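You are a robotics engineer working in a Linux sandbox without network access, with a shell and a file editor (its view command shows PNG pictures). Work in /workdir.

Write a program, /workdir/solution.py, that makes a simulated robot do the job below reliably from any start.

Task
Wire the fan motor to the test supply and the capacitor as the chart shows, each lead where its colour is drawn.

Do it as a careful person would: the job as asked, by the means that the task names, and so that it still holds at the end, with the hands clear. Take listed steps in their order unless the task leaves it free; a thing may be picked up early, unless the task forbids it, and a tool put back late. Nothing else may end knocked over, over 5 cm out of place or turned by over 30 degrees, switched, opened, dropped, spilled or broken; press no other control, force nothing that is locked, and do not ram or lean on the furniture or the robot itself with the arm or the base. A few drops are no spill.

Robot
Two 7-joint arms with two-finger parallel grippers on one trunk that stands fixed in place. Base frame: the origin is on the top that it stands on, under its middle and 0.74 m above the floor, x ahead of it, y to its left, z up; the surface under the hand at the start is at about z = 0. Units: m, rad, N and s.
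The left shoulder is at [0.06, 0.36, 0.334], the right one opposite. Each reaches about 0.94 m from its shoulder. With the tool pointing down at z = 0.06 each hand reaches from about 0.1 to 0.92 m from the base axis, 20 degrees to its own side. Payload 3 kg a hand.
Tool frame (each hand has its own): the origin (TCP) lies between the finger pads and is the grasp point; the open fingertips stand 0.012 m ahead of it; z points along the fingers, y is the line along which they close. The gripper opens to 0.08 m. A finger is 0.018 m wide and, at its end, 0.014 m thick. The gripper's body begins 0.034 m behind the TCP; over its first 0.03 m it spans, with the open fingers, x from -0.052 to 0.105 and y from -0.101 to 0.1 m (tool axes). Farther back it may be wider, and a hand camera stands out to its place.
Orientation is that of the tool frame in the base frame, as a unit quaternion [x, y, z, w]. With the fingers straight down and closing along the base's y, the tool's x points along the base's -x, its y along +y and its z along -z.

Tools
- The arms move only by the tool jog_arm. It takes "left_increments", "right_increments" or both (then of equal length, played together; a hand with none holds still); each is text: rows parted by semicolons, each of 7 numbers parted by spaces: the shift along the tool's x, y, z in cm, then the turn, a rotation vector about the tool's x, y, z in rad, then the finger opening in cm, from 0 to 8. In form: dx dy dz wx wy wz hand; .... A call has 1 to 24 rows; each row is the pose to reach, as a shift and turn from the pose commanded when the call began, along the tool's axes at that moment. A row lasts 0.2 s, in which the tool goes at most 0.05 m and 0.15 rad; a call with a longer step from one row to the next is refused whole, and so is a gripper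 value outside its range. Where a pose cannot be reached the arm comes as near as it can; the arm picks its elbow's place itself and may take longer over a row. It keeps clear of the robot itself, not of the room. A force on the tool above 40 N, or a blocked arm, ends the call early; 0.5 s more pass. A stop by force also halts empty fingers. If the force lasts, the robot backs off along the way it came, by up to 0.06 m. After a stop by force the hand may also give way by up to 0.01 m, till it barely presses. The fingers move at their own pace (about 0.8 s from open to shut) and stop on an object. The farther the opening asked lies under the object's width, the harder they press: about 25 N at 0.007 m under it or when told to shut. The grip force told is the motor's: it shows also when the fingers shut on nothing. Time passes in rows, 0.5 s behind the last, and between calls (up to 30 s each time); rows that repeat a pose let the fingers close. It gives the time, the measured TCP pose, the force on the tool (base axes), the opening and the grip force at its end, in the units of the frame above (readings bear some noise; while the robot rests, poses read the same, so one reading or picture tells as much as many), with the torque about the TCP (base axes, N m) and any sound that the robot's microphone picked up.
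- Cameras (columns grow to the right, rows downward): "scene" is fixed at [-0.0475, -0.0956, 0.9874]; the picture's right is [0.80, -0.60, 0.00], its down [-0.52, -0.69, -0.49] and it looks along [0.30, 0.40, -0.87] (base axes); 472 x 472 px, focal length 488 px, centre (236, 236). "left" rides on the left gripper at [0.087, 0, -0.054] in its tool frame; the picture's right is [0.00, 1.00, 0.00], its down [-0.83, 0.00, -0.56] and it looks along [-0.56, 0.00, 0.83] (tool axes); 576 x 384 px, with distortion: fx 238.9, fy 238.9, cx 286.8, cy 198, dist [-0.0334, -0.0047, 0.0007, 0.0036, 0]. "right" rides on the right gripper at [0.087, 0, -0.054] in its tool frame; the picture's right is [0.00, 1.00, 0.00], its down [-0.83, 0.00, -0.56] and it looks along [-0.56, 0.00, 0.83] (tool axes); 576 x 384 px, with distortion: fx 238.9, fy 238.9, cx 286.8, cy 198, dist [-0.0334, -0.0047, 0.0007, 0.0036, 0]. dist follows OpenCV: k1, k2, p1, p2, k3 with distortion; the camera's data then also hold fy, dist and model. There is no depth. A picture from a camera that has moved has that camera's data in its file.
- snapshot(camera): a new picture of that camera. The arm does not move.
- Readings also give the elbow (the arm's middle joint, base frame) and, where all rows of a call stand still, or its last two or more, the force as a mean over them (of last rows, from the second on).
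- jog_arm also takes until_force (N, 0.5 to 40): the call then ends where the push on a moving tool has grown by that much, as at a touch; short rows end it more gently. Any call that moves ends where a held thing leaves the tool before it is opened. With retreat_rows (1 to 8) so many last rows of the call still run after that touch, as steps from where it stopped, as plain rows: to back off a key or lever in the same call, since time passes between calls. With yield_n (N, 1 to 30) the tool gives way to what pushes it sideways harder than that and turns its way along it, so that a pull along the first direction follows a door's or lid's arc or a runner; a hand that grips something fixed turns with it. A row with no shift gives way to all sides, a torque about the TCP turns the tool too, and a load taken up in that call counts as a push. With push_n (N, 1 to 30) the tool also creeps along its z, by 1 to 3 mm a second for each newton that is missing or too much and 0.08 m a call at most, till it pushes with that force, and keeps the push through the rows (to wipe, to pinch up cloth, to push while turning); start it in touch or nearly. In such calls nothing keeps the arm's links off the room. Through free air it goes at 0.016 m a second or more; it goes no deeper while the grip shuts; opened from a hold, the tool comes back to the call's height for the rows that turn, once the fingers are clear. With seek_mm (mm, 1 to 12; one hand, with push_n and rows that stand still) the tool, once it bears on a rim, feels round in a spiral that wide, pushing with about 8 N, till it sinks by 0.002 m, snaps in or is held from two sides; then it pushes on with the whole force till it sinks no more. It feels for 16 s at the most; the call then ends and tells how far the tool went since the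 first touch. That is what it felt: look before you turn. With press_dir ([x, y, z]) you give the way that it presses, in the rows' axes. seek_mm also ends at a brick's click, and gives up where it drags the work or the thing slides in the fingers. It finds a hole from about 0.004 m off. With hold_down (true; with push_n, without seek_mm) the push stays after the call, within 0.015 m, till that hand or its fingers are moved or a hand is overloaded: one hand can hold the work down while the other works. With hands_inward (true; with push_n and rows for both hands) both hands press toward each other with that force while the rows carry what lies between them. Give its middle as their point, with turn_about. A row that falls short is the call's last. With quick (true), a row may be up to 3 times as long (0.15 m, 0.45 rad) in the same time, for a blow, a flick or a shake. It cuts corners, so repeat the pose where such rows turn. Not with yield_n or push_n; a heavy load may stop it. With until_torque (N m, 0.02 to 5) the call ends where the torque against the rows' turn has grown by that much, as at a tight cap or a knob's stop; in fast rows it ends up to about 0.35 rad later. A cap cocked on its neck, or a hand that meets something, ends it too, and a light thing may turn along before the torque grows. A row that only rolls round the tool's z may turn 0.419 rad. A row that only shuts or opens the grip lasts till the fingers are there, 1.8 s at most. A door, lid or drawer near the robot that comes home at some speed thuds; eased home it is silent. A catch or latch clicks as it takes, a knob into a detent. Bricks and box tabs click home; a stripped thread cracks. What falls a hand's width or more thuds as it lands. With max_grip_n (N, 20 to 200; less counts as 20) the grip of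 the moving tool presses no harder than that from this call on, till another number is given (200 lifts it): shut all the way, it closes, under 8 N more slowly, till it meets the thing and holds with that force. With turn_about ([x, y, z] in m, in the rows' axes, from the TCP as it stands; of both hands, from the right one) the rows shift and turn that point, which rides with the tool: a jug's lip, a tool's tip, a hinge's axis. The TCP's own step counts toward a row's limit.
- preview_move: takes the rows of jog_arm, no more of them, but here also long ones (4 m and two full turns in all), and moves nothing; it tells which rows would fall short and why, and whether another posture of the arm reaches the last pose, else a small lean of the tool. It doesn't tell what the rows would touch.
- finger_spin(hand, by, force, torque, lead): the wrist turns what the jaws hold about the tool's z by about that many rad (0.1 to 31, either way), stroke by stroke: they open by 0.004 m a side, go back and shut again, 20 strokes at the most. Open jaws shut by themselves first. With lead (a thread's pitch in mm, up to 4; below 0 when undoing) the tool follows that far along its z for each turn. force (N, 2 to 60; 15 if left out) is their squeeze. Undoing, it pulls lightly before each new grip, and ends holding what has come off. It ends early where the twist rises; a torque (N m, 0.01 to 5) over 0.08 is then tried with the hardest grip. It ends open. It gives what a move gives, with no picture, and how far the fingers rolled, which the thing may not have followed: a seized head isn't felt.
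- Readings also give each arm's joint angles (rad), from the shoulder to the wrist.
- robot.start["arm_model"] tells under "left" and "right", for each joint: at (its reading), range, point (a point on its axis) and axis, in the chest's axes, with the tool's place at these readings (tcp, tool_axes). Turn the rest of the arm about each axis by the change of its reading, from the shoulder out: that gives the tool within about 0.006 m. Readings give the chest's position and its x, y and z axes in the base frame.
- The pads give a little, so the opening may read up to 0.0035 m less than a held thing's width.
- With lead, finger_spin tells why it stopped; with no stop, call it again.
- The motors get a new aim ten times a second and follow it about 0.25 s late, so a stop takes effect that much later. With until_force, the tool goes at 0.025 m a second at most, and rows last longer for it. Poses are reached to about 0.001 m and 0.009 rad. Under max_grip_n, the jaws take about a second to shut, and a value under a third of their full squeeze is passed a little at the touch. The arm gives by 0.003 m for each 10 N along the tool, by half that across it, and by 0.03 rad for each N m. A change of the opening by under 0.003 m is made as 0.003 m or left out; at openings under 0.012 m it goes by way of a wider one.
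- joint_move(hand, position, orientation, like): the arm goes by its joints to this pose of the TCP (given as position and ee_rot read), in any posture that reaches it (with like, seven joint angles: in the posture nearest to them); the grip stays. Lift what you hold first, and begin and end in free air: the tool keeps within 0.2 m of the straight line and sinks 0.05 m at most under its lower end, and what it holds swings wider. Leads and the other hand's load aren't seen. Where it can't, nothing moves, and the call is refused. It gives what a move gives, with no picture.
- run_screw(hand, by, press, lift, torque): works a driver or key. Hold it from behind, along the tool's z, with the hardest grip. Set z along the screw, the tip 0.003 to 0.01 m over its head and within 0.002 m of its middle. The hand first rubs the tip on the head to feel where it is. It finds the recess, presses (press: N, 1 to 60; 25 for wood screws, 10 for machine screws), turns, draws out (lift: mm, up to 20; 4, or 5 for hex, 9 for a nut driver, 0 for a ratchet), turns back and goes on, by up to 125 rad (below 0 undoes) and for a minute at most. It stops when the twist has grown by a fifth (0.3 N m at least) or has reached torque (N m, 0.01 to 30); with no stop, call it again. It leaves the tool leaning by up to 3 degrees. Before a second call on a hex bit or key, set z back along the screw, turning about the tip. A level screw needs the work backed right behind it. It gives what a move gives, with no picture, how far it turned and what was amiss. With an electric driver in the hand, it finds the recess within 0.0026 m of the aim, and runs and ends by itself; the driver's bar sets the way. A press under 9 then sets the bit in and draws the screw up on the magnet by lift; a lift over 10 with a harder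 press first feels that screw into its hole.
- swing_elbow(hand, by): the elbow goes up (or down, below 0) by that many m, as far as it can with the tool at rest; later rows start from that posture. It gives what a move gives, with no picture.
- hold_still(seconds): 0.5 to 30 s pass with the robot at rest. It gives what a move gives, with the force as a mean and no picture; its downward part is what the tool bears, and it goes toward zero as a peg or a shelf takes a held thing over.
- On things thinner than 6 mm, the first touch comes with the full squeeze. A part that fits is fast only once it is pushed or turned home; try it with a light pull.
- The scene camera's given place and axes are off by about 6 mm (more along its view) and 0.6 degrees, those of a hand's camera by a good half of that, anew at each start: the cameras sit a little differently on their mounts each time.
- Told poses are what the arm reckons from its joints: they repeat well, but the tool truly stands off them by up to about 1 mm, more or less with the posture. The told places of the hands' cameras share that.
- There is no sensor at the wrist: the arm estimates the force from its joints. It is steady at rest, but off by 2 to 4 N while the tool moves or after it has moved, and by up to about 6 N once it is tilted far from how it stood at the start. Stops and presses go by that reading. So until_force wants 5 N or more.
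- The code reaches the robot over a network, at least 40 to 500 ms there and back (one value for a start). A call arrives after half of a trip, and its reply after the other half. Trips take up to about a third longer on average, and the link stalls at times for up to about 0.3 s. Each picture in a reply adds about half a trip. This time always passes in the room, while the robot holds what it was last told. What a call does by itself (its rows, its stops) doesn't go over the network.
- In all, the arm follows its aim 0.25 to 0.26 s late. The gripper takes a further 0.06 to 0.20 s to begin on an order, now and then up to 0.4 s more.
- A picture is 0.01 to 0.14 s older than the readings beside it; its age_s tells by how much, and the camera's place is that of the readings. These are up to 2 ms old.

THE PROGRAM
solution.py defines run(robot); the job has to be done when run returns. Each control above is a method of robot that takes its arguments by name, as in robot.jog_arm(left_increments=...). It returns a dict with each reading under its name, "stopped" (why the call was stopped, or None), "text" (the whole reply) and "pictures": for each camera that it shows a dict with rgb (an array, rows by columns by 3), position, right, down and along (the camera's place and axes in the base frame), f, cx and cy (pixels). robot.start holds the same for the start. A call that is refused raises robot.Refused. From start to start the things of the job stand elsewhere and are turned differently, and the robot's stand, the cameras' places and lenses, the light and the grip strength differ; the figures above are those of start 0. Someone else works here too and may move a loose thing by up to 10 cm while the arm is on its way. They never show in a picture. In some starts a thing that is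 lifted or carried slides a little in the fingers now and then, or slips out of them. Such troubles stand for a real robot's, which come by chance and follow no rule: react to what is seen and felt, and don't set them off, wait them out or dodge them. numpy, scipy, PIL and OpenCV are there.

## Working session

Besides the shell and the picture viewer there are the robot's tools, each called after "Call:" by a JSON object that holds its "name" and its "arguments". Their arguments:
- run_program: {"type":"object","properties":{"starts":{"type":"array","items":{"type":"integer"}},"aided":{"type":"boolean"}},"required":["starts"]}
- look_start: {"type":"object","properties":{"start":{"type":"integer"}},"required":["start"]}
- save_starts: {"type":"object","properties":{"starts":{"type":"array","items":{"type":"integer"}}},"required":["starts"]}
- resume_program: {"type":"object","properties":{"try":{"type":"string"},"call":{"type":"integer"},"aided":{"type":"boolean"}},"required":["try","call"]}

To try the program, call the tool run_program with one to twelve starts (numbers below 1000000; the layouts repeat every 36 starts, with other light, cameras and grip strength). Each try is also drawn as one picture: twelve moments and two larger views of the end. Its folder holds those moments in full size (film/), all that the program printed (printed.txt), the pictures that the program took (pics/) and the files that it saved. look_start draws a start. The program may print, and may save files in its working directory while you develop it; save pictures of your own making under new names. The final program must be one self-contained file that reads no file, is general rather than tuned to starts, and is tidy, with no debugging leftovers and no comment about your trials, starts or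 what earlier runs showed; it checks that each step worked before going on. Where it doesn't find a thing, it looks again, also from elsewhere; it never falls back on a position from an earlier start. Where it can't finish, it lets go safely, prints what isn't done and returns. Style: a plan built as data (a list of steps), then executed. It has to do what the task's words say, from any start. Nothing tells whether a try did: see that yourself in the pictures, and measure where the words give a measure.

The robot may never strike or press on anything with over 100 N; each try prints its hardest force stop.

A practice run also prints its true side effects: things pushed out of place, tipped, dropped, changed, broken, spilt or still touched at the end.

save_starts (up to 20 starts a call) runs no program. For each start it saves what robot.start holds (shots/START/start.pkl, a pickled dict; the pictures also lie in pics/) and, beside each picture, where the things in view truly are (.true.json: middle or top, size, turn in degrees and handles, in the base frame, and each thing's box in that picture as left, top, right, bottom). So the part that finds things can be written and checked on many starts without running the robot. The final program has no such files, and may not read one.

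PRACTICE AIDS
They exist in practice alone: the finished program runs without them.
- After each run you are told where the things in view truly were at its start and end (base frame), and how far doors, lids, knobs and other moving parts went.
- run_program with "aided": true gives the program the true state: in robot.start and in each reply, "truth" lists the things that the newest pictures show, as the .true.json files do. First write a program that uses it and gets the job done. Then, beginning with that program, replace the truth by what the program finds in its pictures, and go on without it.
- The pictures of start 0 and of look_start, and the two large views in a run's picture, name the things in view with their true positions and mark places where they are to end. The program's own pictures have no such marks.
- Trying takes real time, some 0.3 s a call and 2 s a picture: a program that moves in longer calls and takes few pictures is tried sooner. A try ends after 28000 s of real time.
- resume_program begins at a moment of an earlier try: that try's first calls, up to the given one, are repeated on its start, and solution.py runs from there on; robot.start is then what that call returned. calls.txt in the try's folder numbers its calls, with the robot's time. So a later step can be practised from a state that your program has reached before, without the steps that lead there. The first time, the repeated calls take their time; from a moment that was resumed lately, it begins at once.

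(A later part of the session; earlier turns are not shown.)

```bash
cd /workdir && cat src/task.py src/plan.py
```

```text
# ---------------------------------------------------------------- the job

class Job:
    def __init__(self, robot):
        self.body = Body(robot)
        self.bench = Bench(self.body)
        self.planner = Planner(self.body, self.bench)
        self.held = None
        self.offset = np.zeros(3)

    def aim(self, way):
        """Looks at what is to be taken from close by; gives the pose that takes it."""
        bench, hold, (colour, spot, _, _) = self.bench, way.hold, way.plug
        view = bench.picture(way.hand)
        bench.note(way.hand, view)
        if hold.site:
            expected = np.r_[place(spot, np.array([hold.site]))[0, :2], spot[2] + hold.site[2]]
            found, sure = fit_cable(view, colour_maps(view)[colour], expected)
        else:
            expected = spot
            found, sure = fit_plug(view, colour_maps(view), colour, middle_of(spot)[:2], spot[2] + np.arange(-3, 4) * 0.12, 0.014)
            bench.set_clutter(min(bench.plugs(colour), key=lambda seen: norm(seen.spot[:2] - found[:2]), default=None))
        print("DBG aim", ((found - expected) * [1000, 1000, 57]).round(1), round(sure, 2))
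        if sure < 0.45:
            bench.loose = [plug for plug in bench.loose if plug is not way.plug]
            raise Trouble(f"the {colour} lead is not where it was")
        (position, axes), spin = way.poses[1], turn(2, found[2] - expected[2])
        return lying(found)[0] + spin @ (position - lying(expected)[0]), spin @ axes

    def take(self, route):
        """Takes a plug or its cable off the bench."""
        body, bench, way = self.body, self.bench, route.take
        hand, colour = way.hand, way.plug.colour
        bench.set_clutter()
        body.go(hand, route.path[0])
        body.grip(hand, way.opening)
        pose = self.aim(way)
        above = shifted(pose, 0.35 * (way.poses[0][0] - way.poses[1][0]))
        own, room = body.tool_clearance([above, pose], way.opening)
        if min(own.min(), room.min()) < -0.002:
            raise Trouble(f"there is no room to take the {colour} lead")
        bench.taken += 1
        if body.glide(hand, above):
            body.glide(hand, pose, step=0.005, until_force=12)
        self.offset = (body.pose(hand)[0] - pose[0]) @ pose[1]
        if norm(self.offset) > 0.0045:
            print("DBG down", (self.offset * 1000).round(1), body.state[hand + "_ft_force"], body.state["stopped"])
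            body.glide(hand, way.poses[0], until_force=30)
            raise Trouble(f"the fingers did not get down to the {colour} lead")
        body.grip(hand, 0)
        self.held = route
        DEBUG(self, "grip")
        self.check_grip()

    def holding(self):
        way = self.held.take
        width = self.body.width(way.hand)
        return 0.001 < width < 0.007 if way.hold.site else 0.0105 < width < 0.0145

    def check_grip(self):
        if not self.holding():
            print("DBG width", self.body.width(self.held.take.hand))
            raise Trouble(f"the fingers do not hold the {self.held.take.plug.colour} lead")

    def carry(self, path):
        self.body.sweep(self.held.take.hand, path, 18)
        self.check_grip()

    def release(self, away):
        hand = self.held.take.hand
        self.body.grip(hand, AJAR)
        self.held = None
        self.body.glide(hand, away, until_force=25)

    def lay(self, way):
        """Lays what is held on the bench, and looks how it came to lie."""
        if self.body.glide(way.hand, between(*way.poses, 0.7)):
            self.body.glide(way.hand, between(*way.poses, 0.98), step=0.005, until_force=8)
        self.bench.loose = [way.plug if plug is self.held.take.plug else plug for plug in self.bench.loose]
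        self.release(way.poses[0])
        self.bench.note(way.hand, self.bench.picture(way.hand))

    def push_in(self, socket, way):
        body, hand = self.body, way.hand
        gate, before, home = (shifted(pose, pose[1] @ self.offset) for pose in way.poses)
        if not (body.glide(hand, before, step=0.005, until_force=12) or body.glide(hand, before, until_force=12)):
            print("DBG before", ((body.pose(hand)[0] - before[0]) * 1000).round(1), body.state["text"][-300:])
            body.glide(hand, gate, until_force=25)
            raise Trouble(f"the hand did not get before {socket}")
        DEBUG(self, "before")
        reply = body.jog(hand, [body.pose(hand)] * 3, push_n=30, seek_mm=4, press_dir=(EX @ body.pose(hand)[1]).tolist())
        print("DBG push", socket, ((body.pose(hand)[0] - home[0]) * 1000).round(1), "snap" in reply["text"], (reply["stopped"] or "")[28:90])
        if "snap" not in reply["text"]:
            body.glide(hand, before, gate, step=0.005, until_force=35)
            raise Trouble(f"the plug did not snap into {socket}")
        self.release(shifted(body.pose(hand), gate[0] - before[0] - 0.008 * EX))
        self.bench.seated.add(socket)

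    def let_go(self):
        """Lays what the hand still holds back where it came from, or else on what is under it."""
        body, (way, _, path, _) = self.body, self.held
        try:
            self.check_grip()
            passed = norm(body.arms[way.hand].pose(path)[0] - body.pose(way.hand)[0]).argmin()
            self.carry(path[max(passed, 1):0:-1])
            self.lay(way)
        except Trouble:
            pose = body.pose(way.hand)
            if self.holding():
                body.glide(way.hand, shifted(pose, (0.02 - pose[0][2]) * EZ), step=0.005, until_force=8)
            self.release(shifted(pose, max(0.075 - pose[0][2], 0) * EZ))

    def plug_in(self, socket):
        """Seats a plug of the charted colour; one that lies awkwardly is first moved into the open."""
        bench, planner = self.bench, self.planner
        planner.failures = []
        for _ in range(12):
            at_stake = []
            try:
                plugs = bench.search(bench.chart[socket])
                puts = planner.ways_to_socket(socket)
                route = planner.route_to_socket(plugs, socket, puts)
                if not route and puts:
                    takes = sorted((way for plug in plugs for way in planner.ways_to_move(plug)), key=lambda way: way.costs.min())
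                    route = planner.route_to_stage(takes, puts)
                if not route:
                    print("no way", socket, len(puts), [(plug.spot.round(3).tolist(), len(plug.cable)) for plug in plugs])
                    break
                at_stake = route.take.poses[-1:]
                self.take(route)
                at_stake = route.put.poses[-1:]
                self.carry(route.path[1:])
                if route.put.plug is None:
                    return self.push_in(socket, route.put)
                self.lay(route.put)
            except Trouble as why:
                print(why)
                planner.failures += at_stake
                if self.held:
                    self.let_go()
        print(f"no plug is in {socket}")


def run(robot):
    job = Job(robot)
    job.bench.survey()
    job.bench.read_chart()
    DEBUG(job, "survey")
    for socket in ("FEED", "LINK", "OUT", "START", "NEUTRAL", "COMMON", "LIVE", "MAIN"):
        job.plug_in(socket)
    for hand in HANDS:
        job.body.park(hand)
    DEBUG(job, "end")


# ---------------------------------------------------------------- planning

# A way to hold a lead: with the camera over the cable (flip 0) or over the pin (flip 1), the fingers leaning toward the
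# pin by pitch, so far back from the plug's front, their tips reaching so far below its axis. A hold on the cable has a
# site: its spot (x, y, yaw) in the plug's frame.
Hold = namedtuple("Hold", "flip pitch back dip site", defaults=[None])
# A way to take or set a plug: the tool's poses on the way in, the fingers' opening, postures for the first pose, their costs.
Way = namedtuple("Way", "hand hold plug poses opening postures costs")
# A way to take a plug, a way to set it, and the postures from above the plug to before its goal.
Route = namedtuple("Route", "take put path cost")

PLUG_HOLDS = [Hold(flip, np.radians(pitch), back, 0.004)
              for flip, pitches in ((0, (10, 18, 25, 31)), (1, (0, 6, 12, 20, 35)))
              for pitch in pitches for back in (0.012, 0.016, 0.02)]
MOVE_HOLDS = [Hold(flip, np.radians(pitch), back, 0.004)
              for flip, pitches in ((0, (-40, -20, 0, 20)), (1, (-15, 0, 20, 40))) for pitch in pitches for back in (0.012, 0.022)]
CABLE_HOLDS = [Hold(flip, np.radians(pitch), 0.0, 0.0058) for flip in (0, 1) for pitch in (0, 15, -15)]
SKEWS = (0.0, -0.55, 0.55)
WIDE, OPEN, AJAR = 0.034, 0.026, 0.02
HOVER, LOW, HIGH = 0.06, 0.035, 0.085
LANES = grid(np.arange(-0.08, 0.6, 0.02), np.arange(-0.14, 1.0, 0.02), [0.0])
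STAGES = grid(np.arange(0.02, 0.45, 0.025), np.arange(-0.04, 0.92, 0.025), np.arange(-4, 5) * PI / 6)
STAGE_OUTLINE = np.array([(PIN, 0), (-BODY / 2, 0), (-BODY - BOOT, 0), (-0.08, 0)])


def grasp(frame, hold):
    """The tool's pose that holds a plug."""
    origin, axes = frame
    if hold.site:
        origin, axes = origin + axes @ [*hold.site[:2], 0], axes @ turn(2, hold.site[2])
    rise = 0.012 * np.cos(hold.pitch) + 0.009 * abs(np.sin(hold.pitch)) - hold.dip
    return (origin + axes @ [-hold.back - rise * np.tan(hold.pitch), 0, rise],
            axes @ turn(1, -hold.pitch) @ DOWN @ turn(2, PI * hold.flip))


def held_frame(pose, hold):
    """The frame of a plug that the tool holds."""
    position, axes = grasp((np.zeros(3), np.eye(3)), hold)
    return pose[0] - pose[1] @ axes.T @ position, pose[1] @ axes.T


def tightness(own, room):
    """A cost for small gaps between the tool and the robot or the room."""
    return 2 * np.exp(-own.clip(0) / 0.008) + 2 * np.exp(-room.clip(0) / 0.004) + BARRED * ((own < 0) | (room < 0.0005))


class Planner:
    """Finds routes for the plugs. It shuns the tool's poses at which something has gone wrong."""

    def __init__(self, body, bench):
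        self.body, self.bench = body, bench
        self.failures = []
        self.lanes = None

    def doubt(self, pose):
        return sum(4 * np.exp(-(norm(pose[0] - position) / 0.025) ** 2 - (angle_between(pose[1], axes) / 0.3) ** 2)
                   for position, axes in self.failures)

    def way(self, hand, hold, plug, poses, opening, cost):
        body = self.body
        with body.alone(hand):
            q = body.postures(hand, poses[0])
            if not len(q):
                return []
            paths, lost = body.track(hand, q, [between(a, b, share) for a, b in zip(poses, poses[1:]) for share in (0, 0.5, 1)])
            costs = body.strain(hand, paths.reshape(-1, 7)).reshape(len(q), -1).max(1) + BARRED * lost
        costs += cost + (hand == "right") + self.doubt(poses[-1])
        return [Way(hand, hold, plug, poses, opening, q[costs < BARRED], costs[costs < BARRED])] if costs.min() < BARRED else []

    def ways_to_socket(self, socket):
        """The best ways to push a plug into a socket, a few for each kind of hold."""
        self.bench.set_clutter()
        options = [(hold, roll, gap) for hold in PLUG_HOLDS for roll in np.radians(np.arange(-40, 41, 10)) for gap in (0.003, 0.008)]
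        paths = []
        for hold, roll, gap in options:
            home = grasp((self.bench.mouth(socket), turn(0, roll)), hold)
            before = shifted(home, -(PIN + gap) * EX)
            paths.append([shifted(before, 0.035 * EZ), before, home])
        costs = tightness(*self.body.tool_clearance(sum(paths, []), AJAR)).reshape(-1, 3).max(1)
        costs += [0.5 * abs(roll) + 0.3 * (gap < 0.005) + 30 * abs(hold.back - 0.016) for hold, roll, gap in options]
        ways, tried = [], set()
        for i in np.argsort(costs)[:(costs < BARRED).sum()]:
            hold, roll, _ = options[i]
            for hand in HANDS:
                if (hand, hold[:2], roll) not in tried and sum((way.hand, way.hold[:2]) == (hand, hold[:2]) for way in ways) < 2:
                    tried.add((hand, hold[:2], roll))
                    ways += self.way(hand, hold, None, paths[i], AJAR, costs[i])
        return ways

    def snag(self, plug, pose, opening):
        """A cost for cables that lie where the fingers come down."""
        across = pose[1][:2, 1]
        cost = 0
        for lead in self.bench.loose:
            along, aside = np.abs((lead.cable[:, :2] - pose[0][:2]) @ [[-across[1], across[0]], across]).T
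            cost += 3 * ((along < 0.015) & (aside < opening / 2 + 0.016) & (aside >= 0.008 * (lead.colour == plug.colour))).any()
        return cost

    def ways_to_plug(self, plug, grips, skews=(0.0,)):
        """The ways to take a plug off the bench, or to lay it there, with the given pairs of hand and hold.
        Fingers that come down askew turn the plug as they shut."""
        ways = []
        for hand, hold in grips:
            options = []
            for skew in skews:
                pose = grasp(lying(plug.spot), hold._replace(back=0, site=(-hold.back, 0, skew)) if skew else hold)
                opening = WIDE if skew else OPEN
                for above, cost in ((shifted(pose, HOVER * EZ), 0), (withdrawn(pose, HOVER), 0.3)):
                    own, room = self.body.tool_clearance([above, between(above, pose, 0.5), pose], opening)
                    cost += tightness(own, room - 0.002).max() + 3 * abs(skew) + self.snag(plug, pose, opening)
                    options.append((cost + self.doubt(pose), cost, [above, pose], opening))
            _, cost, poses, opening = min(options, key=lambda option: option[0])
            if cost < BARRED:
                ways += self.way(hand, hold, plug, poses, opening, cost)
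        return ways

    def ways_to_move(self, plug):
        """The ways to take a plug that is only to be laid elsewhere: by its body, or by the cable near it."""
        self.bench.set_clutter(plug)
        ways = self.ways_to_plug(plug, [(hand, hold) for hand in HANDS for hold in MOVE_HOLDS], SKEWS)
        self.bench.set_clutter()
        sites = 0
        for count, spot in list(enumerate(plug.cable))[1:-1:2]:
            site = (*(spot - plug.spot)[:2] @ turn(2, plug.spot[2])[:2, :2], spot[2] - plug.spot[2])
            found = self.ways_to_plug(plug, [(hand, hold._replace(site=site)) for hand in HANDS for hold in CABLE_HOLDS])
            ways += [way._replace(costs=way.costs + 2.5 + 0.4 * count + 2 * abs(way.hold.pitch)) for way in found]
            sites += bool(found)
            if sites == 3:
                break
        return sorted(ways, key=lambda way: way.costs.min())

    def leeway(self, colour, hold):
        """The gaps that a carried plug must keep: to the room, and the slack in its lead."""
        origin, axes = held_frame((np.zeros(3), np.eye(3)), hold)
        ends = np.array([origin + axes[:, 0] * x for x in (PIN, 0, -BODY - BOOT)])
        anchor = self.bench.anchor(colour)

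        def spare(positions, frames):
            points = positions[:, None] + ends @ np.swapaxes(frames, 1, 2)
            slack = TETHER + 0.03 - norm(points[:, 2] - (points[:, 2] if anchor is None else anchor))
            return np.c_[self.body.room(points), slack]
        return spare

    def lane(self, begin, end, height):
        """Points along the bench between two places that lead round the panels' front, so that a cable stays free."""
        if self.lanes is None:
            supply, motor, capacitor = np.c_[self.bench.panels, np.zeros(3)]
            blocks = [Box((0, -0.055, -1), (1, 0.055, 1), panel) for panel in (supply, capacitor)]
            blocks += [Box((0, -0.085, -1), (1, 0.1, 1), motor), Box((-1, -0.06, -1), (0.09, 0.06, 1)),
                       Box((-1, -0.09, -1), (0.09, 0.09, 1), self.body.arms["left"].shoulder)]
            toll = 1 + 8 * np.exp(-np.min([block.distance(LANES) for block in blocks], 0) / 0.02)
            lengths = gaps(LANES, LANES)
            self.lanes = lengths * (lengths < 0.046) * (toll + toll[:, None])
        first, last = gaps(np.array([begin, end]), LANES).argmin(1)
        previous, nodes = dijkstra(self.lanes, indices=last, return_predecessors=True)[1], [first]
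        while nodes[-1] != last:
            nodes.append(previous[nodes[-1]])
        points = np.vstack([begin, LANES[nodes[1:-1]] + height * EZ, end])
        points[1:-1] = (points[:-2] + 2 * points[1:-1] + points[2:]) / 4
        return points

    def carrying(self, begin, end, hold, height):
        """The tool's poses as it carries a plug from one pose to another, turning it the short way before the panels."""
        (begin, first), (end, last) = held_frame(begin, hold), held_frame(end, hold)
        middle = np.array([-BODY / 2, 0, 0])
        points = self.lane(begin + first @ middle, end + last @ middle, height)
        lengths = np.r_[0, np.cumsum(norm(np.diff(points, axis=0)))] + 1e-6
        faces, across = self.bench.panels.T
        passing = (points[:, 0] < faces.max()) & (points[:, 1] > across[2] - 0.03) & (points[:, 1] < across[0] + 0.03)
        turned = min(max(np.r_[lengths[passing], 1][0], 0.06), lengths[-1])
        spin = angle_between(first, last)
        effort = lengths / 0.025 + spin / 0.2 * ramp(lengths, 0, turned)
        poses = []
        for length in np.interp(np.linspace(0, effort[-1], int(effort[-1]) + 3), effort, lengths):
            axes = between((begin, first), (end, last), min(length / turned, 1))[1]
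            poses.append(grasp((np.array([np.interp(length, lengths, part) for part in points.T]) - axes @ middle, axes), hold))
        return poses

    def join(self, take, put):
        """The route by a way to take a plug and a way to set it. It keeps low, so that the plug's mate stays where it lies,
        unless the plug has to pass over its seated mate."""
        body, hand, colour = self.body, take.hand, take.plug.colour
        self.bench.set_clutter(take.plug)
        passing = put.plug is None and self.bench.due(colour) == 1
        lifted = between(*take.poses, 0.0 if passing else 0.55)
        arrived = between(*put.poses[:2], 0.0 if passing else 0.55 if put.plug else 0.8)
        carried = self.carrying(lifted, arrived, take.hold, HIGH if passing else LOW)
        poses = take.poses + carried + put.poses[1:] + put.poses[:1]
        free = np.pad(np.ones(len(carried) - 2, bool), (3, len(put.poses) + 1))
        with body.alone(hand):
            path, cost = body.ease(hand, poses, free, self.leeway(colour, take.hold))
        path = np.vstack([path[0], path[2:2 + len(carried)]])
        print("DBG   route", take.plug.colour, take.plug.spot.round(3), hand, take.hold.flip, round(np.degrees(take.hold.pitch)), take.hold.back, take.hold.site and np.round(take.hold.site, 2), "cost", round(take.costs.min(), 1), round(put.costs.min(), 1), round(cost, 1), len(path))
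        return Route(take, put, path, cost + take.costs.min() + put.costs.min() + 0.1 * body.effort(hand, path[0]))

    def route(self, takes, puts, count=8):
        """The best route by some ways to take a plug and some to set it, or None."""
        pairs = [(take, put) for take in takes for put in puts if take[:2] == put[:2]]
        costs = np.array([(take.costs[:, None] + put.costs + 0.7 * norm(take.postures[:, None] - put.postures)).min()
                          for take, put in pairs])
        best = None
        for _ in range(min(count, len(pairs))):
            take, put = pairs[costs.argmin()]
            if best and costs.min() > best.cost - 1:
                break
            costs[costs.argmin()] = np.inf
            costs += [0.7 * (way.plug is take.plug and (way.hand, way.hold.flip) == (take.hand, take.hold.flip)) for way, _ in pairs]
            route = self.join(take, put)
            if route.cost < (best.cost if best else BARRED):
                best = route
        return best

    def crossing(self, plug, mate, socket):
        """Whether seating this plug first would swing its mate in before the panels, where it is hard to get at."""
        return (mate.spot - plug.spot) @ heading(plug.spot[2] + PI / 2) * (self.bench.panels[1, 1] - self.bench.mouth(socket)[1]) > 0

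    def route_to_socket(self, plugs, socket, puts):
        takes = []
        for plug in plugs:
            self.bench.set_clutter(plug)
            cost = 5 * any(self.crossing(plug, mate, socket) for mate in plugs)
            takes += [way._replace(costs=way.costs + cost) for way in self.ways_to_plug(plug, {put[:2] for put in puts}, SKEWS)]
        return self.route(takes, puts)

    def stages(self, plug, puts):
        """Open spots to which a plug can be moved and from which it can be taken to its socket, the nearest first."""
        body, bench = self.body, self.bench
        bench.set_clutter(plug)
        outline = place(STAGES, STAGE_OUTLINE)
        strewn = np.vstack([np.zeros((1, 3))] + [np.vstack([lead.cable, middle_of(lead.spot)]) for lead in bench.loose
                                                 if lead.colour != plug.colour])
        free = np.min([body.room(outline, -1.0).min(1), gaps(outline[..., :2], strewn[:, :2])[:, :3].min((1, 2)),
                       norm(outline - body.arms["left"].shoulder * [1, 1, 0]).min(1) - 0.12, outline[..., 0].min(1) + 0.03], 0)
        shift = norm(STAGES[:, :2] - plug.spot[:2])
        costs = 12 * shift + 0.8 * np.abs(STAGES[:, 2] - wrap(plug.spot[2])) + 0.3 * np.abs(STAGES[:, 2]) + 5 * np.exp(-free.clip(0) / 0.025)
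        costs += 0.5 * len(self.failures) * body.random.random(len(STAGES)) + BARRED * ((shift < 0.03) | (np.abs(STAGES[:, 2] - wrap(plug.spot[2])) > 3))
        anchor = bench.anchor(plug.colour)
        if anchor is not None:
            costs += BARRED * (np.abs(norm(outline[:, 2] - anchor) - 0.16) > 0.1)
        tried, holds = [], {put.hold for put in puts}
        for spot in STAGES[np.argsort(costs)[:min((costs < BARRED).sum(), 1500)]]:
            if any(norm(spot[:2] - old[:2]) < 0.06 and abs(wrap(spot[2] - old[2])) < 0.6 for old in tried):
                continue
            bench.set_clutter(plug)
            own, room = body.tool_clearance([grasp(lying(spot), hold) for hold in holds], 2 * OPEN)
            if np.minimum(own - 0.02, room - 0.01).max() > 0:
                tried.append(spot)
                yield plug._replace(spot=spot, cable=plug.cable[:0])

    def route_to_stage(self, takes, puts):
        """A route that lays a plug where it can be taken for one of the ways to its socket."""
        for plug in {id(take.plug): take.plug for take in takes}.values():
            chosen = [take for take in takes if take.plug is plug][:8]
            for _, stage in zip(range(12), self.stages(plug, puts)):
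                lays = self.ways_to_plug(stage, {take[:2] for take in chosen})
                if lays and self.route(self.ways_to_plug(stage, {put[:2] for put in puts}), puts, 2):
                    route = self.route(chosen, lays, 3)
                    if route:
                        return route
        return None
```

```bash
cd /workdir && cat src/vision.py src/leads.py src/panels.py
```

```text
# ---------------------------------------------------------------- pictures

class View:
    """A hand camera's picture; mount corrects the camera's told place and axes."""

    def __init__(self, picture, mount=np.zeros(6)):
        self.rgb = np.asarray(picture["rgb"], np.float32)
        self.told_axes = Rotation.from_matrix(np.array([picture[k] for k in ("right", "down", "along")]).T).as_matrix()
        self.told_position = np.array(picture["position"], float)
        self.focal = np.array([picture["f"], picture.get("fy", picture["f"])])
        self.centre = np.array([picture["cx"], picture["cy"]]) - 0.5
        self.lens = np.array(picture.get("dist", np.zeros(5)), float)
        self.correct(mount)

    def correct(self, mount):
        self.position = self.told_position + self.told_axes @ mount[:3]
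        self.axes = self.told_axes @ Rotation.from_rotvec(mount[3:]).as_matrix()

    def bend(self, xy):
        k1, k2, p1, p2, k3 = self.lens
        x, y = xy[..., 0], xy[..., 1]
        r2 = np.minimum(x * x + y * y, 3.0)
        k = 1 + r2 * (k1 + r2 * (k2 + r2 * k3))
        return np.stack([x * k + 2 * p1 * x * y + p2 * (r2 + 2 * x * x),
                         y * k + 2 * p2 * x * y + p1 * (r2 + 2 * y * y)], -1)

    def project(self, points):
        local = (points - self.position) @ self.axes
        return self.bend(local[..., :2] / np.maximum(local[..., 2:], 1e-4)) * self.focal + self.centre

    def rays(self, pixels):
        bent = (np.asarray(pixels, float) - self.centre) / self.focal
        xy = bent.copy()
        for _ in range(10):
            xy += bent - self.bend(xy)
        return np.concatenate([xy, np.ones_like(xy[..., :1])], -1) @ self.axes.T

    def on_plane(self, pixels, point, normal):
        rays = self.rays(pixels)
        return self.position + rays * ((point - self.position) @ normal / (rays @ normal))[..., None]

    def sample(self, image, points, outside=np.nan):
        """The image's values where the points show in it."""
        pixels = np.clip(self.project(points), -10, 5000).astype(np.float32)
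        flat = pixels.reshape(-1, 2)
        flat = np.resize(flat, (len(flat) // 1000 + 1, 1000, 2))
        values = cv2.remap(image, flat, None, cv2.INTER_LINEAR, borderValue=(outside,) * 3)
        count = pixels.size // 2
        return values.reshape((-1,) + image.shape[2:])[:count].reshape(pixels.shape[:-1] + image.shape[2:])


# ---------------------------------------------------------------- sockets

RING = 0.0097
SOCKET_HEIGHT = 0.042


def circle(radius, count, normal=EX):
    angle = np.arange(count) * 2 * PI / count
    return radius * (np.cos(angle)[:, None] * np.cross(EZ, normal) + np.sin(angle)[:, None] * EZ)


def whiteness(view):
    return np.log(view.rgb[..., 0] + view.rgb[..., 1] + 12)


def fit_ring(view, guess, normal=EX, reach=0.003):
    """The middle and radius of a socket's pale ring in the plane through the guess, and how much of it shows."""
    image = whiteness(view)
    spokes = circle(1.0, 48, normal)
    middle, radius = guess.copy(), RING
    for span in (reach, 0.0015):
        radii = radius + np.arange(-span - 0.001, span + 0.001, 0.0001)
        values = np.nan_to_num(view.sample(image, middle + spokes[:, None] * radii[:, None]), nan=9.0)
        slope = -ndimage.gaussian_filter1d(np.exp(values), 4, axis=1, order=1)[:, 10:-10]
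        peak = slope.argmax(1) + 10
        rows = np.arange(len(spokes))
        clear = (values[rows, peak - 10] - values[rows, peak + 9] > 0.25) & (values.max(1) < 8)
        if clear.sum() < 12:
            return None
        design, found = np.c_[spokes[clear] @ np.cross(EZ, normal), spokes[clear, 2], np.ones(clear.sum())], radii[peak][clear]
        weight = np.ones(len(found))
        for scale in (0.001, 0.0007, 0.0005, 0.0003, 0.0003, 0.0003):
            fit = np.linalg.lstsq(design * weight[:, None], found * weight, rcond=None)[0]
            weight = 1 / (1 + ((design @ fit - found) / scale) ** 2)
        middle, radius = middle + fit[0] * np.cross(EZ, normal) + fit[1] * EZ, fit[2]
    return middle, radius, (np.abs(design @ fit - found) < 0.0005).sum() / len(spokes)


def find_rings(view, low, high):
    """Pale rings with a dark hole on upright faces that look toward the robot, between two corners."""
    image = whiteness(view)
    x, y = np.meshgrid(np.arange(low[0], high[0], 0.001), np.arange(low[1], high[1], 0.001), indexing="ij")
    spots = np.stack([x, y, np.full_like(x, SOCKET_HEIGHT)], -1)
    pale = np.sort(view.sample(image, spots[:, :, None] + circle(0.65 * RING, 12)), -1)[..., 1]
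    around = np.sort(view.sample(image, spots[:, :, None] + circle(1.3 * RING, 12)), -1)[..., -3]
    score = np.nan_to_num(np.minimum(pale - around, 1.5 * (pale - view.sample(image, spots))))
    score[-unit(view.position - spots)[..., 0] < 0.3] = 0
    rings = []
    for spot in spots[(score == ndimage.maximum_filter(score, 15)) & (score > 0.2)]:
        ring = fit_ring(view, spot)
        if ring and ring[2] > 0.6 and abs(ring[1] / RING - 1) < 0.2 and all(norm(ring[0] - r[0]) > 0.01 for r in rings):
            rings.append(ring)
    return rings


# ---------------------------------------------------------------- leads

COLOURS = ("red", "black", "yellow", "blue")
PIN, BODY, BOOT, HALF, CABLE = 0.018, 0.028, 0.014, 0.0065, 0.003
BENCH = np.array([[-0.1, -0.16], [0.62, 1.0]])

# The outline of a plug's body, pin along x: points (x, y), their outward normals and their weights.
OUTLINE = np.array([(-x, s * HALF, 0, s, 1) for x in np.linspace(0.003, BODY - 0.003, 6) for s in (-1, 1)]
                   + [(0, y, 1, 0, 1.5) for y in (-0.004, 0, 0.004)]
                   + [(-BODY, y, -1, 0, 1) for y in (-0.006, 0.006)])


def ramp(value, low, high):
    return np.clip((value - low) / (high - low), 0, 1)


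def on_bench(points):
    return ((points[..., :2] > BENCH[0]) & (points[..., :2] < BENCH[1])).all(-1)


def tints(view):
    """Log brightness, redness and blueness of each pixel."""
    rgb = cv2.GaussianBlur(view.rgb, (0, 0), 0.6) + 4
    return np.log(np.stack([rgb.sum(-1), rgb[..., 0] / rgb[..., 1], rgb[..., 2] / rgb[..., 1]], -1))


def colour_maps(view):
    """How much each pixel looks like each lead, judged against the bench's wood; "light" is its brightness."""
    tint = tints(view)
    pixels = np.stack(np.meshgrid(np.arange(0, tint.shape[1], 6), np.arange(0, tint.shape[0], 6)), -1)
    sparse = tint[::6, ::6]
    wood = (on_bench(view.on_plane(pixels, np.zeros(3), EZ)) & (view.rays(pixels)[..., 2] < -0.3)
            & (np.abs(sparse[..., 1] - sparse[..., 2] - 0.55) < 0.3))
    light, red, blue = np.moveaxis(tint - np.median(sparse[wood] if wood.any() else sparse[0], 0), -1, 0)
    cold = blue - red
    maps = {"red": ramp(red + np.minimum(blue, 0), 0.2, 0.7),
            "yellow": ramp((-blue - np.maximum(red, 0)) + 0.8 * ramp(light, 0.3, 0.7) * ramp(-blue - red, -0.05, 0.15), 0.25, 0.9),
            "blue": ramp(cold, 0.6, 1.2),
            "black": ramp(cold, 0.08, 0.36) * ramp(cold, 0.95, 0.7) * ramp(light, 0.6, 0.2),
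            "light": light}
    return {name: image.astype(np.float32) for name, image in maps.items()}


def place(spots, points):
    """Points given in a plug's frame, for plugs that lie at spots (x, y, yaw)."""
    cos, sin = np.cos(spots[..., 2:]), np.sin(spots[..., 2:])
    x, y = spots[..., :1] + cos * points[:, 0] - sin * points[:, 1], spots[..., 1:2] + sin * points[:, 0] + cos * points[:, 1]
    return np.stack([x, y, np.full_like(x, HALF)], -1)


def outline_match(view, image, spots, blur):
    """For plugs at the spots: how well a colour ends at each point of their outlines."""
    edge = place(spots, OUTLINE)
    normal = place(spots, OUTLINE[:, :2] + OUTLINE[:, 2:4]) - edge
    edge[..., 2] -= HALF * np.sign(np.einsum("...i,...i", normal, view.position - edge))
    return sum(view.sample(image, edge - normal * d, 0.0) - view.sample(image, edge + normal * d, 1.0)
               for d in (blur, 2 * blur)) / 2


def pin_match(view, light, image, spots):
    """How much a bright pin, not a coloured cable, stands out before plugs at the spots."""
    points = place(spots, grid((0.006, 0.009, 0.012, 0.015), (-0.0045, -0.0012, 0, 0.0012, 0.0045)))
    bright, coloured = (view.sample(values, points, 0.0).reshape(spots.shape[:-1] + (4, 5)) for values in (light, image))
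    shine = np.tanh(2 * (bright[..., 1:4].mean(-1) - (bright[..., 0] + bright[..., 4]) / 2).clip(0))
    return (shine - 1.5 * ramp(coloured.mean(-1), 0.25, 0.55)).mean(-1)


def fit_plug(view, maps, colour, middle, yaws=np.arange(48) * PI / 24, reach=0.002):
    """The spot of the plug whose body lies about the middle, and how sure that is."""
    blur = max(0.001, 0.9 * norm(view.position - np.r_[middle, 0]) / view.focal[0])
    boot = np.array([(-BODY - 0.004, 0), (-BODY - 0.008, 0), (-BODY - 0.012, 0)])

    def matches(spots, blur):
        return (outline_match(view, maps[colour], spots, blur), pin_match(view, maps["light"], maps[colour], spots),
                view.sample(maps[colour], place(spots, boot), 0.0).mean(-1))

    def best(spots, blur):
        outline, pin, tail = matches(spots, blur)
        return spots[(np.average(outline, 1, OUTLINE[:, 4]) + 0.3 * pin + 0.3 * tail).argmax()]

    x, y, yaw = grid(np.arange(-0.009, 0.01, 0.003) + BODY / 2, np.arange(-reach, reach + 0.001, 0.002), yaws).T
    spot = best(np.c_[middle + x[:, None] * np.c_[np.cos(yaw), np.sin(yaw)] + y[:, None] * np.c_[-np.sin(yaw), np.cos(yaw)], yaw],
                max(blur, 0.0015))
    for size in (1, 0.5, 0.5, 0.25, 0.12):
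        spot = best(spot + grid(*[np.arange(-2, 3)] * 3) * [0.0012, 0.0012, 0.06] * size, blur)
    outline, pin, tail = matches(spot, blur)
    sides = min(outline[OUTLINE[:, 3] == side].mean() for side in (-1, 1))
    return spot, 0.5 * sides + 0.25 * (outline[OUTLINE[:, 2] == 1].mean() + pin + tail) - 0.1


def find_plugs(view, maps, colour, hidden, least=0.5):
    """The spots (x, y, yaw) of the plugs of a colour that lie on the bench, surest first."""
    x, y = np.meshgrid(np.arange(*BENCH[:, 0], 0.002), np.arange(*BENCH[:, 1], 0.002), indexing="ij")
    points = np.stack([x, y, np.full_like(x, HALF)], -1)
    image = (view.sample(maps[colour], points, 0.0) * (unit(view.position - points)[..., 2] > 0.58)).astype(np.float32)
    thick = cv2.GaussianBlur(image, (0, 0), 2) - 0.7 * cv2.GaussianBlur(image, (0, 0), 7)
    peaks = np.argwhere((thick == ndimage.maximum_filter(thick, 9)) & (thick > 0.15))
    peaks = sorted(peaks[~hidden(points[peaks[:, 0], peaks[:, 1]])], key=lambda peak: -thick[tuple(peak)])
    plugs = []
    for spot, sure in sorted((fit_plug(view, maps, colour, points[i, j, :2]) for i, j in peaks[:12]), key=lambda fit: -fit[1]):
        if sure > least and all(norm(middle_of(spot) - middle_of(known)) > 0.012 for known, _ in plugs):
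            plugs.append((spot, sure))
    return plugs


def middle_of(spot):
    return place(spot, np.array([(-BODY / 2, 0)]))[0]


def cable_match(view, image, spots):
    """How well a cable shows at the spots (x, y, yaw), running along their yaw."""
    points = place(spots, grid((-0.004, 0, 0.004), (-0.006, 0, 0.006))) - (HALF - CABLE) * EZ
    values = view.sample(image, points, 0.0).reshape(spots.shape[:-1] + (3, 3))
    return (values[..., 1] - (values[..., 0] + values[..., 2]) / 2).mean(-1)


def trace_cable(view, image, spot):
    """Spots a centimetre apart along the cable that leaves a plug's boot, as far as it shows; they point to the plug."""
    trails = np.r_[place(spot, np.array([(-BODY - BOOT, 0)]))[0, :2], spot[2]][None, None]
    scores, bends = np.zeros((1, 1)), np.linspace(-0.45, 0.45, 13)
    for _ in range(28):
        last = np.repeat(trails[:, -1], len(bends), 0)
        bend = np.tile(bends, len(trails))
        way = last[:, 2] + bend / 2
        steps = last + np.c_[-0.01 * np.cos(way), -0.01 * np.sin(way), bend]
        total = np.repeat(scores[:, -1], len(bends)) + cable_match(view, image, steps) - 0.09 - 0.6 * bend ** 2
        order = np.argsort(-total)
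        kept = order[np.sort(np.unique(np.round(steps[order] / [0.0012, 0.0012, 0.1]), axis=0, return_index=True)[1])[:60]]
        trails = np.concatenate([trails[kept // len(bends)], steps[kept, None]], 1)
        scores = np.c_[scores[kept // len(bends)], total[kept]]
    best, end = np.unravel_index(scores.argmax(), scores.shape)
    return trails[best, 1:end + 1]


def fit_cable(view, image, spot):
    """The spot on a cable that is nearest to the given one, and how sure that is."""
    side, bend = grid(np.arange(-0.02, 0.021, 0.001), np.arange(-0.5, 0.51, 0.05)).T
    spots = spot + np.c_[-side * np.sin(spot[2]), side * np.cos(spot[2]), bend]
    along = np.c_[np.cos(spots[:, 2]), np.sin(spots[:, 2]), 0 * side]
    match = np.mean([cable_match(view, image, spots + along * step) for step in (-0.012, 0, 0.012)], 0)
    best = (match - 8 * np.abs(side) - 0.1 * np.abs(bend)).argmax()
    return spots[best], 1.5 * match[best]


# ---------------------------------------------------------------- the three panels

# The sockets from left to right, as the chart draws them too: name, panel and offset from the panel's middle.
SOCKETS = (("LIVE", 0, 0.02), ("NEUTRAL", 0, -0.02),
           ("COMMON", 1, 0.06), ("MAIN", 1, 0.02), ("LINK", 1, -0.02), ("START", 1, -0.06),
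           ("FEED", 2, 0.02), ("OUT", 2, -0.02))
NAMES, PANEL, ALONG = (np.array(column) for column in zip(*SOCKETS))
PANEL_GAPS = np.array([0.155, 0.0, -0.265])
PAD_CORNER = np.array([0.009, 0.0087, -0.0058])


def socket_places(panels):
    """The mouths of the sockets, from the (x, y) of the panels' faces."""
    return np.c_[panels[PANEL, 0], panels[PANEL, 1] + ALONG, np.full(len(PANEL), SOCKET_HEIGHT)]


def match_panels(rings):
    """Rough places of the panels that explain most rings, and how many sockets were seen."""
    pattern = socket_places(np.c_[np.zeros(3), PANEL_GAPS])[:, :2]
    shifts = (rings[:, None, :2] - pattern).reshape(-1, 2)
    near = norm(shifts[:, None, None] + pattern[:, None] - rings[:, :2]) < 0.015
    best = (near.any(2).sum(1) + 0.01 * near.sum((1, 2))).argmax()
    sockets, seen = np.nonzero(near[best])
    return (rings[seen, :2] - pattern[sockets]).mean(0) + np.c_[np.zeros(3), PANEL_GAPS], len(set(sockets))


def sight_sockets(view, panels):
    """The sockets whose rings show clearly near their expected places, as (number, pixel)."""
    sightings = []
    for number, mouth in enumerate(socket_places(panels)):
        if unit(mouth - view.position)[0] > 0.3 and norm(mouth - view.position) < 0.45:
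            ring = fit_ring(view, mouth, reach=0.004)
            ring = ring and fit_ring(view, ring[0])
            if ring and ring[2] > 0.75 and abs(ring[1] / RING - 1) < 0.15:
                sightings.append((number, view.project(ring[0])))
    return sightings


def sight_pads(view, position, axes, opening):
    """The corners where the dark pads meet the white fingers, as (point, pixel)."""
    image, sightings = whiteness(view), []
    for side in (-1, 1):
        corner = (PAD_CORNER + EY * opening / 2) * [1, side, 1]
        edges = np.r_[np.linspace(0.002, 0.015, 8)[:, None] * EZ, np.linspace(0.002, 0.012, 8)[:, None] * -EX]
        spot, across = corner, EY * side * 0.0007
        for step in (0.0005, 0.0001):
            spots = spot + grid(np.arange(-26, 27), np.arange(-26, 27), [0]) * step
            points = spots[:, None] + edges
            rise = (view.sample(image, position + (points + across) @ axes.T, 0.0)
                    - view.sample(image, position + (points - across) @ axes.T, 9.0))
            score = np.sqrt(np.maximum(rise, 0)).reshape(-1, 2, 8).mean(2).prod(1)
            spot = spots[score.argmax()]
        if score.max() > 0.3:
            sightings.append((position + axes @ corner, view.project(position + axes @ spot)))
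    return sightings


def adjust(sightings, panels):
    """The panels' places and the cameras' mounts that best explain sightings (hand, view, socket or point, pixel)."""
    def misses(values):
        mounts, places = dict(zip(HANDS, values[:12].reshape(2, 6))), values[12:].reshape(3, 2)
        mouths, out = socket_places(places), []
        for hand, view, seen, pixel in sightings:
            view.correct(mounts[hand])
            point = seen if np.ndim(seen) else mouths[seen]
            out.append((view.project(point) - pixel) / (0.1 + 0.06 / norm(point - view.position)))
        return np.concatenate(out + [values[:12] / np.tile([0.0035] * 3 + [0.006] * 3, 2),
                                     (places - panels).ravel() / 0.03])

    values = least_squares(misses, np.r_[np.zeros(12), panels.ravel()], loss="soft_l1", x_scale=0.003).x
    return values[12:].reshape(3, 2), dict(zip(HANDS, values[:12].reshape(2, 6)))


def easel_frame(panels):
    """The middle of the chart's lower edge, and its axes: x up the sheet, y to the left."""
    return np.r_[panels[1] + [0.151, -0.05], 0.14], turn(1, -np.radians(68))


def furniture(panels):
    """The fixed things round the panels, as obstacles."""
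    supply, motor, capacitor = np.c_[panels, np.zeros(3)]
    return [Box((0, -0.055, 0), (0.078, 0.055, 0.126), supply), Box((0, -0.055, 0), (0.14, 0.055, 0.004), supply),
            Box((0, -0.085, 0), (0.028, 0.085, 0.086), motor), Box((0, -0.085, 0), (0.14, 0.085, 0.004), motor),
            Box((0.04, -0.025, 0.04), (0.13, 0.064, 0.13), motor, round_about=1),
            Box((0.05, -0.025, 0), (0.12, 0.064, 0.06), motor), Box((0.08, -0.08, 0.08), (0.09, 0, 0.09), motor),
            Box((0, -0.049, 0), (0.028, 0.049, 0.086), capacitor), Box((0, -0.049, 0), (0.14, 0.049, 0.004), capacitor),
            Box((0.026, -0.026, 0), (0.078, 0.026, 0.135), capacitor, round_about=2),
            Box((0, -0.22, -0.02), (0.3, 0.22, 0), *easel_frame(panels)),
            Box((0.18, -0.225, 0), (0.33, -0.195, 0.15), motor), Box((0.18, 0.115, 0), (0.33, 0.145, 0.15), motor),
            Box((-2, 0.53, 0), (2, 1, 2), motor), Box((-0.09, -1.3, 0), (0.6, -0.62, 0.15), motor),
            Box((0.14, -1.3, 0), (0.6, -0.59, 0.27), motor)]


def read_chart(view, panels):
    """The colour that the chart draws at each socket, or None if its row of dots is not all seen."""
    origin, axes = easel_frame(panels)
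    up, left = np.meshgrid(np.arange(0.01, 0.28, 0.001), np.arange(0.21, -0.21, -0.001), indexing="ij")
    tint = view.sample(tints(view), origin + np.stack([up, left, 0 * up], -1) @ axes.T)
    light, red, blue = np.moveaxis(np.nan_to_num(tint - np.nanmedian(tint, (0, 1))), -1, 0)
    inks = {"red": red > 0.55, "yellow": (blue < -0.55) & (red < 0.45), "blue": blue - red > 0.6,
            "black": (light < -0.65) & (np.abs(red) < 0.25) & (np.abs(blue) < 0.25)}
    dots = []
    for colour, ink in inks.items():
        depth = ndimage.distance_transform_edt(ink)
        labels, count = ndimage.label(depth > 4.5)
        dots += [(*ndimage.center_of_mass(labels == i), colour) for i in range(1, count + 1) if depth[labels == i].max() < 11]
    for level, _, _ in dots:
        row = [colour for height, _, colour in sorted(dots, key=lambda dot: dot[1]) if abs(height - level) < 7]
        if sorted(row) == sorted(COLOURS * 2):
            return dict(zip(NAMES, row))
    return None
```

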